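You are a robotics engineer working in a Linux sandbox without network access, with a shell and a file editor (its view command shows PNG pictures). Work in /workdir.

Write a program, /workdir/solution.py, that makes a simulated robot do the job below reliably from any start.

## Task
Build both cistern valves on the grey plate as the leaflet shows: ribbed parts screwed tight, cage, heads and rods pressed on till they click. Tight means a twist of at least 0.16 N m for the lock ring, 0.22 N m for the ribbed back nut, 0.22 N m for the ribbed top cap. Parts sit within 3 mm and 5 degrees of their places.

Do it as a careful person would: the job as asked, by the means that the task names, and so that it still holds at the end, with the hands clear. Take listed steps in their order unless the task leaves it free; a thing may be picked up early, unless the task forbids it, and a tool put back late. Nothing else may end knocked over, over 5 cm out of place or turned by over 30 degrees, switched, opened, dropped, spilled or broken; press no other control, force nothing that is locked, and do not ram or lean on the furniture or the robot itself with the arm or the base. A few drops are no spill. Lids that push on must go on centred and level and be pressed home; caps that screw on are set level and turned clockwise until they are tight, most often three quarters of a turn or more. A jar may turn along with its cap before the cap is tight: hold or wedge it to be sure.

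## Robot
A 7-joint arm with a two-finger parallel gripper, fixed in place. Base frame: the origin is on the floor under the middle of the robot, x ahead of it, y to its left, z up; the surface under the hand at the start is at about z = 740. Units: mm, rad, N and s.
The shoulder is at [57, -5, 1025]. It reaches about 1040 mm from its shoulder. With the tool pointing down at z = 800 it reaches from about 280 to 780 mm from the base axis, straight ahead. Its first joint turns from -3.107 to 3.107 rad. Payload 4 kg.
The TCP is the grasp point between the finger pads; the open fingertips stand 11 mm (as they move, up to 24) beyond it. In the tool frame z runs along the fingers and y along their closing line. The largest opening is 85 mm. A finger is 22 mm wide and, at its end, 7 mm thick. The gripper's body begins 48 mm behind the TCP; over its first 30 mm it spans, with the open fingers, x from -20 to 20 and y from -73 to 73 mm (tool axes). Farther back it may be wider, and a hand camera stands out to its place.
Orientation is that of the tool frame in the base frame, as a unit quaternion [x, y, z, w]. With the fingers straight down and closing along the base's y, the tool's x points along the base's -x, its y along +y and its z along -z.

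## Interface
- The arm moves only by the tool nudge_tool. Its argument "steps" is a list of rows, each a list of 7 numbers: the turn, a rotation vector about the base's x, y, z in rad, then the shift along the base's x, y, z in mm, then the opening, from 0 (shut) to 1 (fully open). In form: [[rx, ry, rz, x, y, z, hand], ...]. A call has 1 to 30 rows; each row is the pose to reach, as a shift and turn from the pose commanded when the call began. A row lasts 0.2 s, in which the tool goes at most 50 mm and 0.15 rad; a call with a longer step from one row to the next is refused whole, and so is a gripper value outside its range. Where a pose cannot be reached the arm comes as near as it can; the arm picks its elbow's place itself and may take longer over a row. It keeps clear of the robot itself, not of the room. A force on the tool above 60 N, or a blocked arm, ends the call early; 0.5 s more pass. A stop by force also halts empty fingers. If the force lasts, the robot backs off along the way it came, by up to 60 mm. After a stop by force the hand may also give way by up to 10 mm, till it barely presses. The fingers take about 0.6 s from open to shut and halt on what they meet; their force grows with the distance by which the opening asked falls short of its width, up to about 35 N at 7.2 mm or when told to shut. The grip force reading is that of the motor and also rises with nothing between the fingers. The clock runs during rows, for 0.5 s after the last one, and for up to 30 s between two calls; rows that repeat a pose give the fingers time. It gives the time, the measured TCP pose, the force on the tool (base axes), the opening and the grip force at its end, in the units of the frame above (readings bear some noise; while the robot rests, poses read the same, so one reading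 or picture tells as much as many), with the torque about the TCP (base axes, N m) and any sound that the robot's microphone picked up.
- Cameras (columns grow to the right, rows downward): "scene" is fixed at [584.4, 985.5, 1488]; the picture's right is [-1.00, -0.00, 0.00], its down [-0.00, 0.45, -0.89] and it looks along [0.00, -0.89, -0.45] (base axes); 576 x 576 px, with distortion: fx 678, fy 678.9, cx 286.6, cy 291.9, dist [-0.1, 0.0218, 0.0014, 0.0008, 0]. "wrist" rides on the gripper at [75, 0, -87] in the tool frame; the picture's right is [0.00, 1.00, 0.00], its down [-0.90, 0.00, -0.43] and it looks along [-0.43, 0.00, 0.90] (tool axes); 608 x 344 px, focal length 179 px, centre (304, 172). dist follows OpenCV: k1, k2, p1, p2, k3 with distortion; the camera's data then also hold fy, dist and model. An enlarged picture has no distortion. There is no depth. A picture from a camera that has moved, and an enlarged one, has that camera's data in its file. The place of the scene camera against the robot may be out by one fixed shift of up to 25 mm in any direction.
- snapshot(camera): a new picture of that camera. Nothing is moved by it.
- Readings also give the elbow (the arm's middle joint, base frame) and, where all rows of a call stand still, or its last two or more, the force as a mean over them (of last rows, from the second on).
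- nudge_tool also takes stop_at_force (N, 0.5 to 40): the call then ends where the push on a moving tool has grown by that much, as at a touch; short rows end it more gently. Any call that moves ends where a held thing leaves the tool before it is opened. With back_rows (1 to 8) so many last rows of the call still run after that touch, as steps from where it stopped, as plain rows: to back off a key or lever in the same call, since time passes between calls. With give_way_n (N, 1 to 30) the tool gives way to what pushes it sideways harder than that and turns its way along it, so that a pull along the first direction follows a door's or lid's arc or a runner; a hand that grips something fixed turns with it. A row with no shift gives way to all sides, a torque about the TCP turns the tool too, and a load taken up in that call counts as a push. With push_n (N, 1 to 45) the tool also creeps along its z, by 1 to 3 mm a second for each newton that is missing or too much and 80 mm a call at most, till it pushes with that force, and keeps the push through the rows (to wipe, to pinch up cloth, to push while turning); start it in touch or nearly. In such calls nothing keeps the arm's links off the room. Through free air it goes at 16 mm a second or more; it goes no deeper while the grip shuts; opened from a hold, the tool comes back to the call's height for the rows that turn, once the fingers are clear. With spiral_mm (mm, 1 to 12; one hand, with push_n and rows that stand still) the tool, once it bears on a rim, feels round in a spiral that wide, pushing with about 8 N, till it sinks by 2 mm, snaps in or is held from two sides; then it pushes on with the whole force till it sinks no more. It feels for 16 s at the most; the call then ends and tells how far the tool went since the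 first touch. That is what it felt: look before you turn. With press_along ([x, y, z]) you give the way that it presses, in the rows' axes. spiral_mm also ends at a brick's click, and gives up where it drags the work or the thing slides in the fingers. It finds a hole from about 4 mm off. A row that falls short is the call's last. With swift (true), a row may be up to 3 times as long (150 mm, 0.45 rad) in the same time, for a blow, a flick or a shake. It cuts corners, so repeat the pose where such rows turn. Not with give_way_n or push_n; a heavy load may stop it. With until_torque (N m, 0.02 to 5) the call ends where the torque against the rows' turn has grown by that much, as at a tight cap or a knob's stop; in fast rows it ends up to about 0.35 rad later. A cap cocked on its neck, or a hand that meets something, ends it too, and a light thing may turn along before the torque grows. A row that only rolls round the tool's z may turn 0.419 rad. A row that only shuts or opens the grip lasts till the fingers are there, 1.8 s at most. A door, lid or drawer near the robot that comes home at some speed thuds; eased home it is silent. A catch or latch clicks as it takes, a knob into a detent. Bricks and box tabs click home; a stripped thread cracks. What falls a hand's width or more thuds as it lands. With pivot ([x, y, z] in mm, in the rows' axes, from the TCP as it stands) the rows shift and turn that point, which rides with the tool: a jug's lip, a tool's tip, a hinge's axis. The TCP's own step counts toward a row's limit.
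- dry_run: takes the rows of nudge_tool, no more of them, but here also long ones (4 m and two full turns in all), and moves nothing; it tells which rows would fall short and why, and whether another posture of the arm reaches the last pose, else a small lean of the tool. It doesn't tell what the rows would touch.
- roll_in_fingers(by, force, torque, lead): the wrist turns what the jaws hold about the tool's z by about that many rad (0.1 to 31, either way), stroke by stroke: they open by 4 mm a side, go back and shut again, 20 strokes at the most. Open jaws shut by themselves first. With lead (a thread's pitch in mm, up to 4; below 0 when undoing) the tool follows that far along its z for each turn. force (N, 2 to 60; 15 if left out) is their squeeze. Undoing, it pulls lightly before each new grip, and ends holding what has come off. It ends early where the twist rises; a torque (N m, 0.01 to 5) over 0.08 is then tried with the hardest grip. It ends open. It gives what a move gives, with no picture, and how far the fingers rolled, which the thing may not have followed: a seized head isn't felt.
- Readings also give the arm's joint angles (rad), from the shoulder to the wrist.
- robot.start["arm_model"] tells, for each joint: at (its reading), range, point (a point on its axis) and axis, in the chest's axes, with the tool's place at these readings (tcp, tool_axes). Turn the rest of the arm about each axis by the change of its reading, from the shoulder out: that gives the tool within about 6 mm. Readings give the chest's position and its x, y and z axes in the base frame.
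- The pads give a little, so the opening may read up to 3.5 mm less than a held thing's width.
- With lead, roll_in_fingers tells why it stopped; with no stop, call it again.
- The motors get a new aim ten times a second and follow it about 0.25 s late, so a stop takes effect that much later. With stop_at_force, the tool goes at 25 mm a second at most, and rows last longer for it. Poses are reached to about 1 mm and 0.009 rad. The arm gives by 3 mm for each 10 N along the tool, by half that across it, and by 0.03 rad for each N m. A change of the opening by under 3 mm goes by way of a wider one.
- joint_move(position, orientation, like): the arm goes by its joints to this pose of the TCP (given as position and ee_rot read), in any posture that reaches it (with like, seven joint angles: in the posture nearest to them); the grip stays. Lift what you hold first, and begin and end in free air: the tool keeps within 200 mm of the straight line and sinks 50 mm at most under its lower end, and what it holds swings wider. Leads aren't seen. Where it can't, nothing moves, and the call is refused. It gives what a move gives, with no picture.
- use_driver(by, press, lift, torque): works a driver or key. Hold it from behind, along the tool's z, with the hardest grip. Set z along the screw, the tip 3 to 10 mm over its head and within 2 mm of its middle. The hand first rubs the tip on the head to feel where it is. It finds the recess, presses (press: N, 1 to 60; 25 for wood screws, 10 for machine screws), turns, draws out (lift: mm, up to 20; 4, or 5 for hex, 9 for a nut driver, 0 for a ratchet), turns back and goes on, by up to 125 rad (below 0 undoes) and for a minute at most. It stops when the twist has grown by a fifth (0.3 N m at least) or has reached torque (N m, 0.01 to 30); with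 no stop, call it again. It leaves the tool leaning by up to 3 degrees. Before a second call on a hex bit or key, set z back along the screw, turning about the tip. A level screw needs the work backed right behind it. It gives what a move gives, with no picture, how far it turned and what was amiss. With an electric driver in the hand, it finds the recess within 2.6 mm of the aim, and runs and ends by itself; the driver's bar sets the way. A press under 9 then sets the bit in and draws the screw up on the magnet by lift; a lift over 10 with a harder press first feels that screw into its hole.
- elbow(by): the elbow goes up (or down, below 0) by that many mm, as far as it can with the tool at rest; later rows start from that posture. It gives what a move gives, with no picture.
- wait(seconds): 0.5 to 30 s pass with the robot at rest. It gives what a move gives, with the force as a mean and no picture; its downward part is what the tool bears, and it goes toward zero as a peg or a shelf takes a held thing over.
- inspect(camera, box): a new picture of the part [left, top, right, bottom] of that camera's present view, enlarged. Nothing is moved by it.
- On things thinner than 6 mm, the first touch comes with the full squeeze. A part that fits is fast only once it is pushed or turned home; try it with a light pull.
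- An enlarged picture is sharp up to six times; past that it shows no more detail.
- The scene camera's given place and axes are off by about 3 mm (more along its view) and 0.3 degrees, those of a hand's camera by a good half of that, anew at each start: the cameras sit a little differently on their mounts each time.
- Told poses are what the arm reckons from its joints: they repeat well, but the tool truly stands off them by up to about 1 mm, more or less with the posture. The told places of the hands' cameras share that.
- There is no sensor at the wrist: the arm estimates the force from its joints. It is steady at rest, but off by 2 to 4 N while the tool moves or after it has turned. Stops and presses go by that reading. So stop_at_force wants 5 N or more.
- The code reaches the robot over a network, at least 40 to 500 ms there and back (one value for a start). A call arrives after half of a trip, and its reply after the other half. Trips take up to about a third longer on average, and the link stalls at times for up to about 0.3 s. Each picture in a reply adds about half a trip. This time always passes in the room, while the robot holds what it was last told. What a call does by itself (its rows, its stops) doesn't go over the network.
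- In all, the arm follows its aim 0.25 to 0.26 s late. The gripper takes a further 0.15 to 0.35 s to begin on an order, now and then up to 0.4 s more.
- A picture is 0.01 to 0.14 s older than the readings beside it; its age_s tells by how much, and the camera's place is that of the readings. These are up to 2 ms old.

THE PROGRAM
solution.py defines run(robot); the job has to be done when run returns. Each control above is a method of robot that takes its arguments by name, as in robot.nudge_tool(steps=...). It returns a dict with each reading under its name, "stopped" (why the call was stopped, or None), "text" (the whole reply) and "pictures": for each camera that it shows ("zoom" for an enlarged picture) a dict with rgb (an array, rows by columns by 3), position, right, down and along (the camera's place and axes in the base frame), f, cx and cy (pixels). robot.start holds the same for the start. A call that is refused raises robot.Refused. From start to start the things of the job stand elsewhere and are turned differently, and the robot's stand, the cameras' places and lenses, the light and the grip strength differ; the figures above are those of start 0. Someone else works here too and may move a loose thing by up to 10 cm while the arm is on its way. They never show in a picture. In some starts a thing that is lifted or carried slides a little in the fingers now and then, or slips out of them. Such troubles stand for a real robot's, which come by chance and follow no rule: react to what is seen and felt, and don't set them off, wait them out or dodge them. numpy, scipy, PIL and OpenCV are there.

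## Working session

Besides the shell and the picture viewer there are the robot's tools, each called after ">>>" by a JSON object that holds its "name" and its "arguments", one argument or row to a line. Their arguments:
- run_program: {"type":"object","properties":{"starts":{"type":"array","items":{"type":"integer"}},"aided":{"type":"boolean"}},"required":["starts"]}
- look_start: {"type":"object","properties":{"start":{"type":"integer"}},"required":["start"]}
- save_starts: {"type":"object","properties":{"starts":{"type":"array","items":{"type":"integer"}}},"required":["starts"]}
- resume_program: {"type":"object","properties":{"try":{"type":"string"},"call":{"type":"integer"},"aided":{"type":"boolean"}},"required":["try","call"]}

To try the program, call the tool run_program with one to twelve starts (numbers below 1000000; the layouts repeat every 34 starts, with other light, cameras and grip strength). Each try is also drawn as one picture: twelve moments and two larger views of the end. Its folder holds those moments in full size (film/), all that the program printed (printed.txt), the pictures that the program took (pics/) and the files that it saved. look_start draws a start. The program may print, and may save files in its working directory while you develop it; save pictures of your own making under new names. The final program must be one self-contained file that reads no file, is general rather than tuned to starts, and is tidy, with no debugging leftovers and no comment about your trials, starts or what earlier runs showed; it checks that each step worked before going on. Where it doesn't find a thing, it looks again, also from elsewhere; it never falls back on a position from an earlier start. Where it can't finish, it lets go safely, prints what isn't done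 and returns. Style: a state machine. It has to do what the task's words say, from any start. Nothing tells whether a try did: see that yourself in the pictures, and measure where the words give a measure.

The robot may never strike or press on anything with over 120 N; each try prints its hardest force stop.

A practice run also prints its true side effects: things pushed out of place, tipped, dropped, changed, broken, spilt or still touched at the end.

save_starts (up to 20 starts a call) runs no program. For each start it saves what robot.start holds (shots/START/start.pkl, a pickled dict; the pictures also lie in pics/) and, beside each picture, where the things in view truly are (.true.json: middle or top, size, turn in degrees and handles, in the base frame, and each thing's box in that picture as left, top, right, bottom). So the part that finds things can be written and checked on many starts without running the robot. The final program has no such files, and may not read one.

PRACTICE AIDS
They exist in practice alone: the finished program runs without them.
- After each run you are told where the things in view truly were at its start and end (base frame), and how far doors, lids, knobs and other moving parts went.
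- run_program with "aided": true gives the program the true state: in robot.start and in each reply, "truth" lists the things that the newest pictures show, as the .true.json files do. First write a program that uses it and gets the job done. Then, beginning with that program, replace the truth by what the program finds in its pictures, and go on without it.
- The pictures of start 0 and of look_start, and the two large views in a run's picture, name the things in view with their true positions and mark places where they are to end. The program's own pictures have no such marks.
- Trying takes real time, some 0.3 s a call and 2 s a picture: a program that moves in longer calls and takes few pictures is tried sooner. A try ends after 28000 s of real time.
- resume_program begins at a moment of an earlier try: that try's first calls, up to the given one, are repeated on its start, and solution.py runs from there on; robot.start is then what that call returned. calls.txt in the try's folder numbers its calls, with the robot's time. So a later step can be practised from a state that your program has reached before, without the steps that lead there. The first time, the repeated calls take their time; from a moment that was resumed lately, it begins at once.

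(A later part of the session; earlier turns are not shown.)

```bash
cd /workdir; grep -h 'RES\|side \[' $(ls -td runs/*|head -1)/log.txt | sed 's/  */ /g; s/\.00//g; s/\.0,/,/g'
```

```text
61 RES cage held F [-1.56 -1.41 2.05] [ 564.9 -283.2 863.9] snap [566, -283, 820.0] -139 0 ring -27 123 T [ 0.15 -0.46 -0.18] 
63 RES open F [-2.18 -1.29 1.66] [ 564.5 -283.2 863.6] None [566, -283, 820.0] -139 0 ring -27 123 T [ 0.17 -0.4 -0.16] 
66 RES ring held F [-2.48 -0.87 2.34] [ 564.5 -283. 886.2] pop [566, -282, 820.0] -139 0 ring -27 122 T [ 0.16 -0.39 -0.27] 
68 RES opened F [-2.84 -0.55 2.56] [ 564.5 -283. 886.2] None [566, -282, 820.0] -139 0 ring -27 122 T [ 0.15 -0.43 -0.24] 
73 RES cage held F [-1.86 -3.05 2.39] [ 564.4 -283.6 863.7] snap [566, -283, 820.0] -139 0 ring -27 123 T [ 0.22 -0.23 -0.19] 
75 RES open F [-1.64 -2.62 1.89] [ 564.7 -283.4 863.5] None [566, -283, 820.0] -139 0 ring -27 123 T [ 0.23 -0.12 -0.2 ] 
78 RES ring held F [-2.25 -1.65 2.28] [ 564.5 -283. 886.3] pop [565, -282, 820.0] -139 0 ring -27 122 T [ 0.2 -0.34 -0.25] 
80 RES opened F [-2.23 -1.41 1.9 ] [ 564.4 -283. 886.3] None [565, -282, 820.0] -139 0 ring -27 122 T [ 0.21 -0.25 -0.21] 
85 RES cage held F [-3.11 -2.08 2.92] [ 564.2 -283.7 863.5] snap [566, -283, 820.0] -139 0 ring -27 123 T [ 0.17 -0.46 -0.29] 
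87 RES open F [-3.39 -1.83 2.47] [ 564.7 -282.8 863.7] None [566, -283, 820.0] -139 0 ring -27 123 T [ 0.07 -0.42 -0.28] 
90 RES ring held F [-1.97 0.77 1.93] [ 564.5 -282.9 885.7] pop [565, -282, 820.0] -139 0 ring -27 122 T [-0.11 -0.26 -0.31] 
92 RES opened F [-1.88 1.06 2. ] [ 564.5 -283. 885.7] None [565, -282, 820.0] -139 0 ring -27 122 T [-0.09 -0.23 -0.28] 
97 RES cage held F [-2.25 -1.11 1.83] [ 564.9 -283.5 863.7] snap [566, -283, 820.0] -139 0 ring -27 123 T [ 0.17 -0.3 -0.22] 
99 RES open F [-2.28 -0.98 1.92] [ 564.8 -283.5 863.7] None [566, -283, 820.0] -139 0 ring -27 123 T [ 0.12 -0.39 -0.2 ] 
102 RES ring held F [-2.07 -1.73 2.21] [ 564.6 -283.4 886. ] None [566, -283, 820.0] -139 0 ring -27 123 T [-0.14 -0.25 -0.28] 
104 RES turned F [ 1.7 -0.3 3.6] [ 565.1 -282.8 885.6] pop [566, -283, 820.0] 169 0 ring -141 122 T [-0.09 0.13 0.09] 
106 RES opened F [0.95 0.69 1.65] [ 564.6 -283.2 884. ] None [566, -283, 820.0] 169 0 ring -141 122 T [-0.12 0.15 0.19] 
111 RES cage held F [ 0.24 -0.95 -0.81] [ 565.2 -283.5 863.8] snap [566, -283, 820.0] 169 0 ring -141 122 T [ 0.21 -0.09 0.04] 
113 RES open F [ 0.67 -0.61 -1.22] [ 564.7 -283.2 863.3] None [566, -283, 820.0] 169 0 ring -141 122 T [ 0.04 -0.14 0.03] 
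116 RES ring held F [ 0.32 -0.43 0.29] [ 564.9 -283.1 885.1] pop [565, -283, 820.0] 168 0 ring -141 122 T [0.03 0. 0.03] 
118 RES opened F [ 0.34 -0.32 0.4 ] [ 564.9 -283.2 885.1] None [565, -283, 820.0] 168 0 ring -141 122 T [0.03 0.06 0.11] 
123 RES cage held F [-0.44 -0.45 0.74] [ 564.9 -283.5 863.9] snap [566, -283, 820.0] 168 0 ring -142 122 T [ 0.09 -0.05 0.01] 
125 RES open F [-0.69 -0.37 0.56] [ 564.9 -283.5 863.9] None [566, -283, 820.0] 168 0 ring -142 122 T [ 0.06 -0.07 -0.03] 
128 RES ring held F [ 0.43 -0.05 -0.82] [ 564.5 -283.2 884.7] pop [565, -283, 820.0] 168 0 ring -141 122 T [-0.01 0.13 0.12] 
130 RES opened F [ 0.37 0.11 -0.98] [ 564.5 -283.2 884.8] None [565, -283, 820.0] 168 0 ring -141 122 T [-0.02 0.09 0.09] 
135 RES cage held F [-0.28 -0.52 -0.52] [ 564.7 -283.7 863.9] snap [566, -283, 820.0] 168 0 ring -141 122 T [-0.07 -0.09 0.03] 
137 RES open F [-0.66 -0.57 -0.88] [ 564.9 -283.2 863.7] None [566, -283, 820.0] 168 0 ring -141 122 T [-0.05 -0.14 0.09] 
140 RES ring held F [-0.09 -0.64 -1.29] [ 564.8 -283.5 885.5] pop [565, -283, 820.0] 168 0 ring -141 122 T [ 0.03 -0.04 0.11] 
142 RES opened F [ 0.3 -0.79 -1.92] [ 564.8 -283.5 885.5] None [565, -283, 820.0] 168 0 ring -141 122 T [ 0.09 -0.03 0.14] 
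147 RES cage held F [-0.32 0.62 -0.21] [ 565. -283.4 863.8] None [566, -283, 820.0] 168 0 ring -142 122 T [-0.1 -0.07 0.12] 
149 RES open F [-0.49 0.62 -0.29] [ 565. -283.4 863.8] None [566, -283, 820.0] 168 0 ring -142 122 T [-0.1 -0.15 0.12] 
152 RES ring held F [-0.42 -0.51 -1.23] [ 564.6 -283.1 884.8] None [565, -283, 820.0] 168 0 ring -141 122 T [ 0.05 -0.02 0.02] 
154 RES turned F [0.8 0.7 4.2] [ 565.1 -283.1 884.5] None [565, -284, 820.0] 94 0 ring 104 122 T [-0.07 0.16 0.02] 
156 RES opened F [1.1 0.82 0.39] [ 565. -283. 884.5] None [565, -283, 820.0] 94 0 ring 104 122 T [-0.02 0.12 0.05] 
159 RES ring held F [ 0.32 -0.71 2. ] [ 564.5 -283.4 884.3] None [565, -283, 820.0] 94 0 ring 104 122 T [ 0.15 0. -0.02] 
161 RES turned F [0.4 2.4 3. ] [ 565. -283.2 883.8] None [565, -283, 820.0] 54 0 ring -11 121 T [-0.33 0.13 0.16] 
163 RES opened F [0.41 2.59 0.35] [ 565. -283. 881.6] None [565, -283, 820.0] 54 0 ring -11 121 T [-0.33 0.17 0.19] 
```

```bash
cd /workdir && ls -la . src dev tmp runs && cat build.sh && wc -l src/*.py dev/*.py
```

```text
.:
total 1048
drwxr-xr-x 10 agent agent    4096 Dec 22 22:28 .
drwxr-xr-x 22 root  root     4096 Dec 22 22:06 ..
drwxr-xr-x  2 agent agent    4096 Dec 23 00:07 __pycache__
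-rwxr-xr-x  1 agent agent     257 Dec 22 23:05 build.sh
drwxr-xr-x  2 agent agent    4096 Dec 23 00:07 dev
drwxr-xr-x  2 agent agent    4096 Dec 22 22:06 pics
drwxr-xr-x 29 agent agent    4096 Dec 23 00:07 runs
drwxr-xr-x 25 agent agent    4096 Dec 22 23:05 shots
-rw-r--r--  1 agent agent 1016576 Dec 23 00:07 solution.py
drwxr-xr-x  2 agent agent    4096 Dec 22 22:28 src
drwxr-xr-x  3 agent agent    4096 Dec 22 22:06 start0
drwxr-xr-x  2 agent agent    4096 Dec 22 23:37 tmp

dev:
total 76
drwxr-xr-x  2 agent agent 4096 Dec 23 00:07 .
drwxr-xr-x 10 agent agent 4096 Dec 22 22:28 ..
-rw-r--r--  1 agent agent 4750 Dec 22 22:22 base0.py
-rw-r--r--  1 agent agent  266 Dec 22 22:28 e1.py
-rw-r--r--  1 agent agent 1937 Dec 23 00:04 e10.py
-rw-r--r--  1 agent agent 2105 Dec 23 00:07 e11.py
-rw-r--r--  1 agent agent 3601 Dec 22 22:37 e2.py
-rw-r--r--  1 agent agent 3848 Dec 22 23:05 e3.py
-rw-r--r--  1 agent agent 1472 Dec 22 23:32 e4.py
-rw-r--r--  1 agent agent 2094 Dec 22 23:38 e5.py
-rw-r--r--  1 agent agent 1673 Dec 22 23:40 e6.py
-rw-r--r--  1 agent agent 1731 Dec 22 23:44 e7.py
-rw-r--r--  1 agent agent 1164 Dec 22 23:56 e8.py
-rw-r--r--  1 agent agent  810 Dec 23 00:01 e9.py
-rw-r--r--  1 agent agent 1674 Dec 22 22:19 shapes0.py
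-rw-r--r--  1 agent agent 3740 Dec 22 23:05 shim.py
-rw-r--r--  1 agent agent 4259 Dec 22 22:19 vis0.py

runs:
total 116
drwxr-xr-x 29 agent agent 4096 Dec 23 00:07 .
drwxr-xr-x 10 agent agent 4096 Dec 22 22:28 ..
drwxr-xr-x  4 agent agent 4096 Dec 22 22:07 001_start0
drwxr-xr-x  4 agent agent 4096 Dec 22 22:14 003_start0
drwxr-xr-x  4 agent agent 4096 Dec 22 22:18 004_start0
drwxr-xr-x  4 agent agent 4096 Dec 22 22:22 005_start0
drwxr-xr-x  4 agent agent 4096 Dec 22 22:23 006_start1
drwxr-xr-x  4 agent agent 4096 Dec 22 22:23 006_start10
drwxr-xr-x  4 agent agent 4096 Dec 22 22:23 006_start13
drwxr-xr-x  4 agent agent 4096 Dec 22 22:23 006_start17
drwxr-xr-x  4 agent agent 4096 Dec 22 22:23 006_start19
drwxr-xr-x  4 agent agent 4096 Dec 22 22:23 006_start4
drwxr-xr-x  4 agent agent 4096 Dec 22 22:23 006_start6
drwxr-xr-x  4 agent agent 4096 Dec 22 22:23 006_start8
drwxr-xr-x  4 agent agent 4096 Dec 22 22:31 007_start6
drwxr-xr-x  4 agent agent 4096 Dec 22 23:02 008_start6
drwxr-xr-x  4 agent agent 4096 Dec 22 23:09 010_start108
drwxr-xr-x  4 agent agent 4096 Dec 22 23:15 010_start40
drwxr-xr-x  4 agent agent 4096 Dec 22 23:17 010_start6
drwxr-xr-x  4 agent agent 4096 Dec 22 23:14 010_start74
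drwxr-xr-x  4 agent agent 4096 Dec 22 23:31 011_start40
drwxr-xr-x  4 agent agent 4096 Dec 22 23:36 012_start40
drwxr-xr-x  4 agent agent 4096 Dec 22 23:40 013_start40
drwxr-xr-x  4 agent agent 4096 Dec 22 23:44 014_start40
drwxr-xr-x  4 agent agent 4096 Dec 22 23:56 015_start74
drwxr-xr-x  4 agent agent 4096 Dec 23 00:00 016_start74
drwxr-xr-x  4 agent agent 4096 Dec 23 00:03 017_start40
drwxr-xr-x  4 agent agent 4096 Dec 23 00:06 018_start74
drwxr-xr-x  4 agent agent 4096 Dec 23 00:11 019_start74

src:
total 64
drwxr-xr-x  2 agent agent  4096 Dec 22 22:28 .
drwxr-xr-x 10 agent agent  4096 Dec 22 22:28 ..
-rw-r--r--  1 agent agent 12302 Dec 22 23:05 1_model.py
-rw-r--r--  1 agent agent 16502 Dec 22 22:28 2_vision.py
-rw-r--r--  1 agent agent  5278 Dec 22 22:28 3_arm.py
-rw-r--r--  1 agent agent 11908 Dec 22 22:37 4_job.py

tmp:
total 2772
drwxr-xr-x  2 agent agent    4096 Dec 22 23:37 .
drwxr-xr-x 10 agent agent    4096 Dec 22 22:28 ..
-rwxr-xr-x  1 agent agent     337 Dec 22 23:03 L
-rw-r--r--  1 agent agent 2075849 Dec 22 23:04 a.png
-rw-r--r--  1 agent agent  705690 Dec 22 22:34 b.png
-rw-r--r--  1 agent agent    2922 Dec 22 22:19 cal.py
-rw-r--r--  1 agent agent    1587 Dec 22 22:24 col.py
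-rw-r--r--  1 agent agent     519 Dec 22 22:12 mont.py
-rw-r--r--  1 agent agent    1494 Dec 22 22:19 pl.py
-rw-r--r--  1 agent agent     415 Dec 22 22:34 q.py
-rw-r--r--  1 agent agent    1297 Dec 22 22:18 rect.py
-rw-r--r--  1 agent agent    1210 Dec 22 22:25 sv.py
-rw-r--r--  1 agent agent     650 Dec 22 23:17 tq.py
-rw-r--r--  1 agent agent     345 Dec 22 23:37 tq2.py
-rw-r--r--  1 agent agent     280 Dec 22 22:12 tr.py
#!/bin/bash
# build.sh [dev file [state file]]
cd /workdir
cat src/[1-9]_*.py > solution.py
if [ -n "$1" ]; then cat dev/shim.py $1 >> solution.py; fi
if [ -n "$2" ]; then echo "STATE='$(base64 -w0 $2)'" >> solution.py; fi
python3 -m py_compile solution.py
  302 src/1_model.py
  327 src/2_vision.py
  116 src/3_arm.py
  252 src/4_job.py
   75 dev/base0.py
    5 dev/e1.py
   29 dev/e10.py
   30 dev/e11.py
   51 dev/e2.py
   67 dev/e3.py
   19 dev/e4.py
   29 dev/e5.py
   22 dev/e6.py
   22 dev/e7.py
   24 dev/e8.py
   14 dev/e9.py
   19 dev/shapes0.py
   54 dev/shim.py
   77 dev/vis0.py
 1534 total
```

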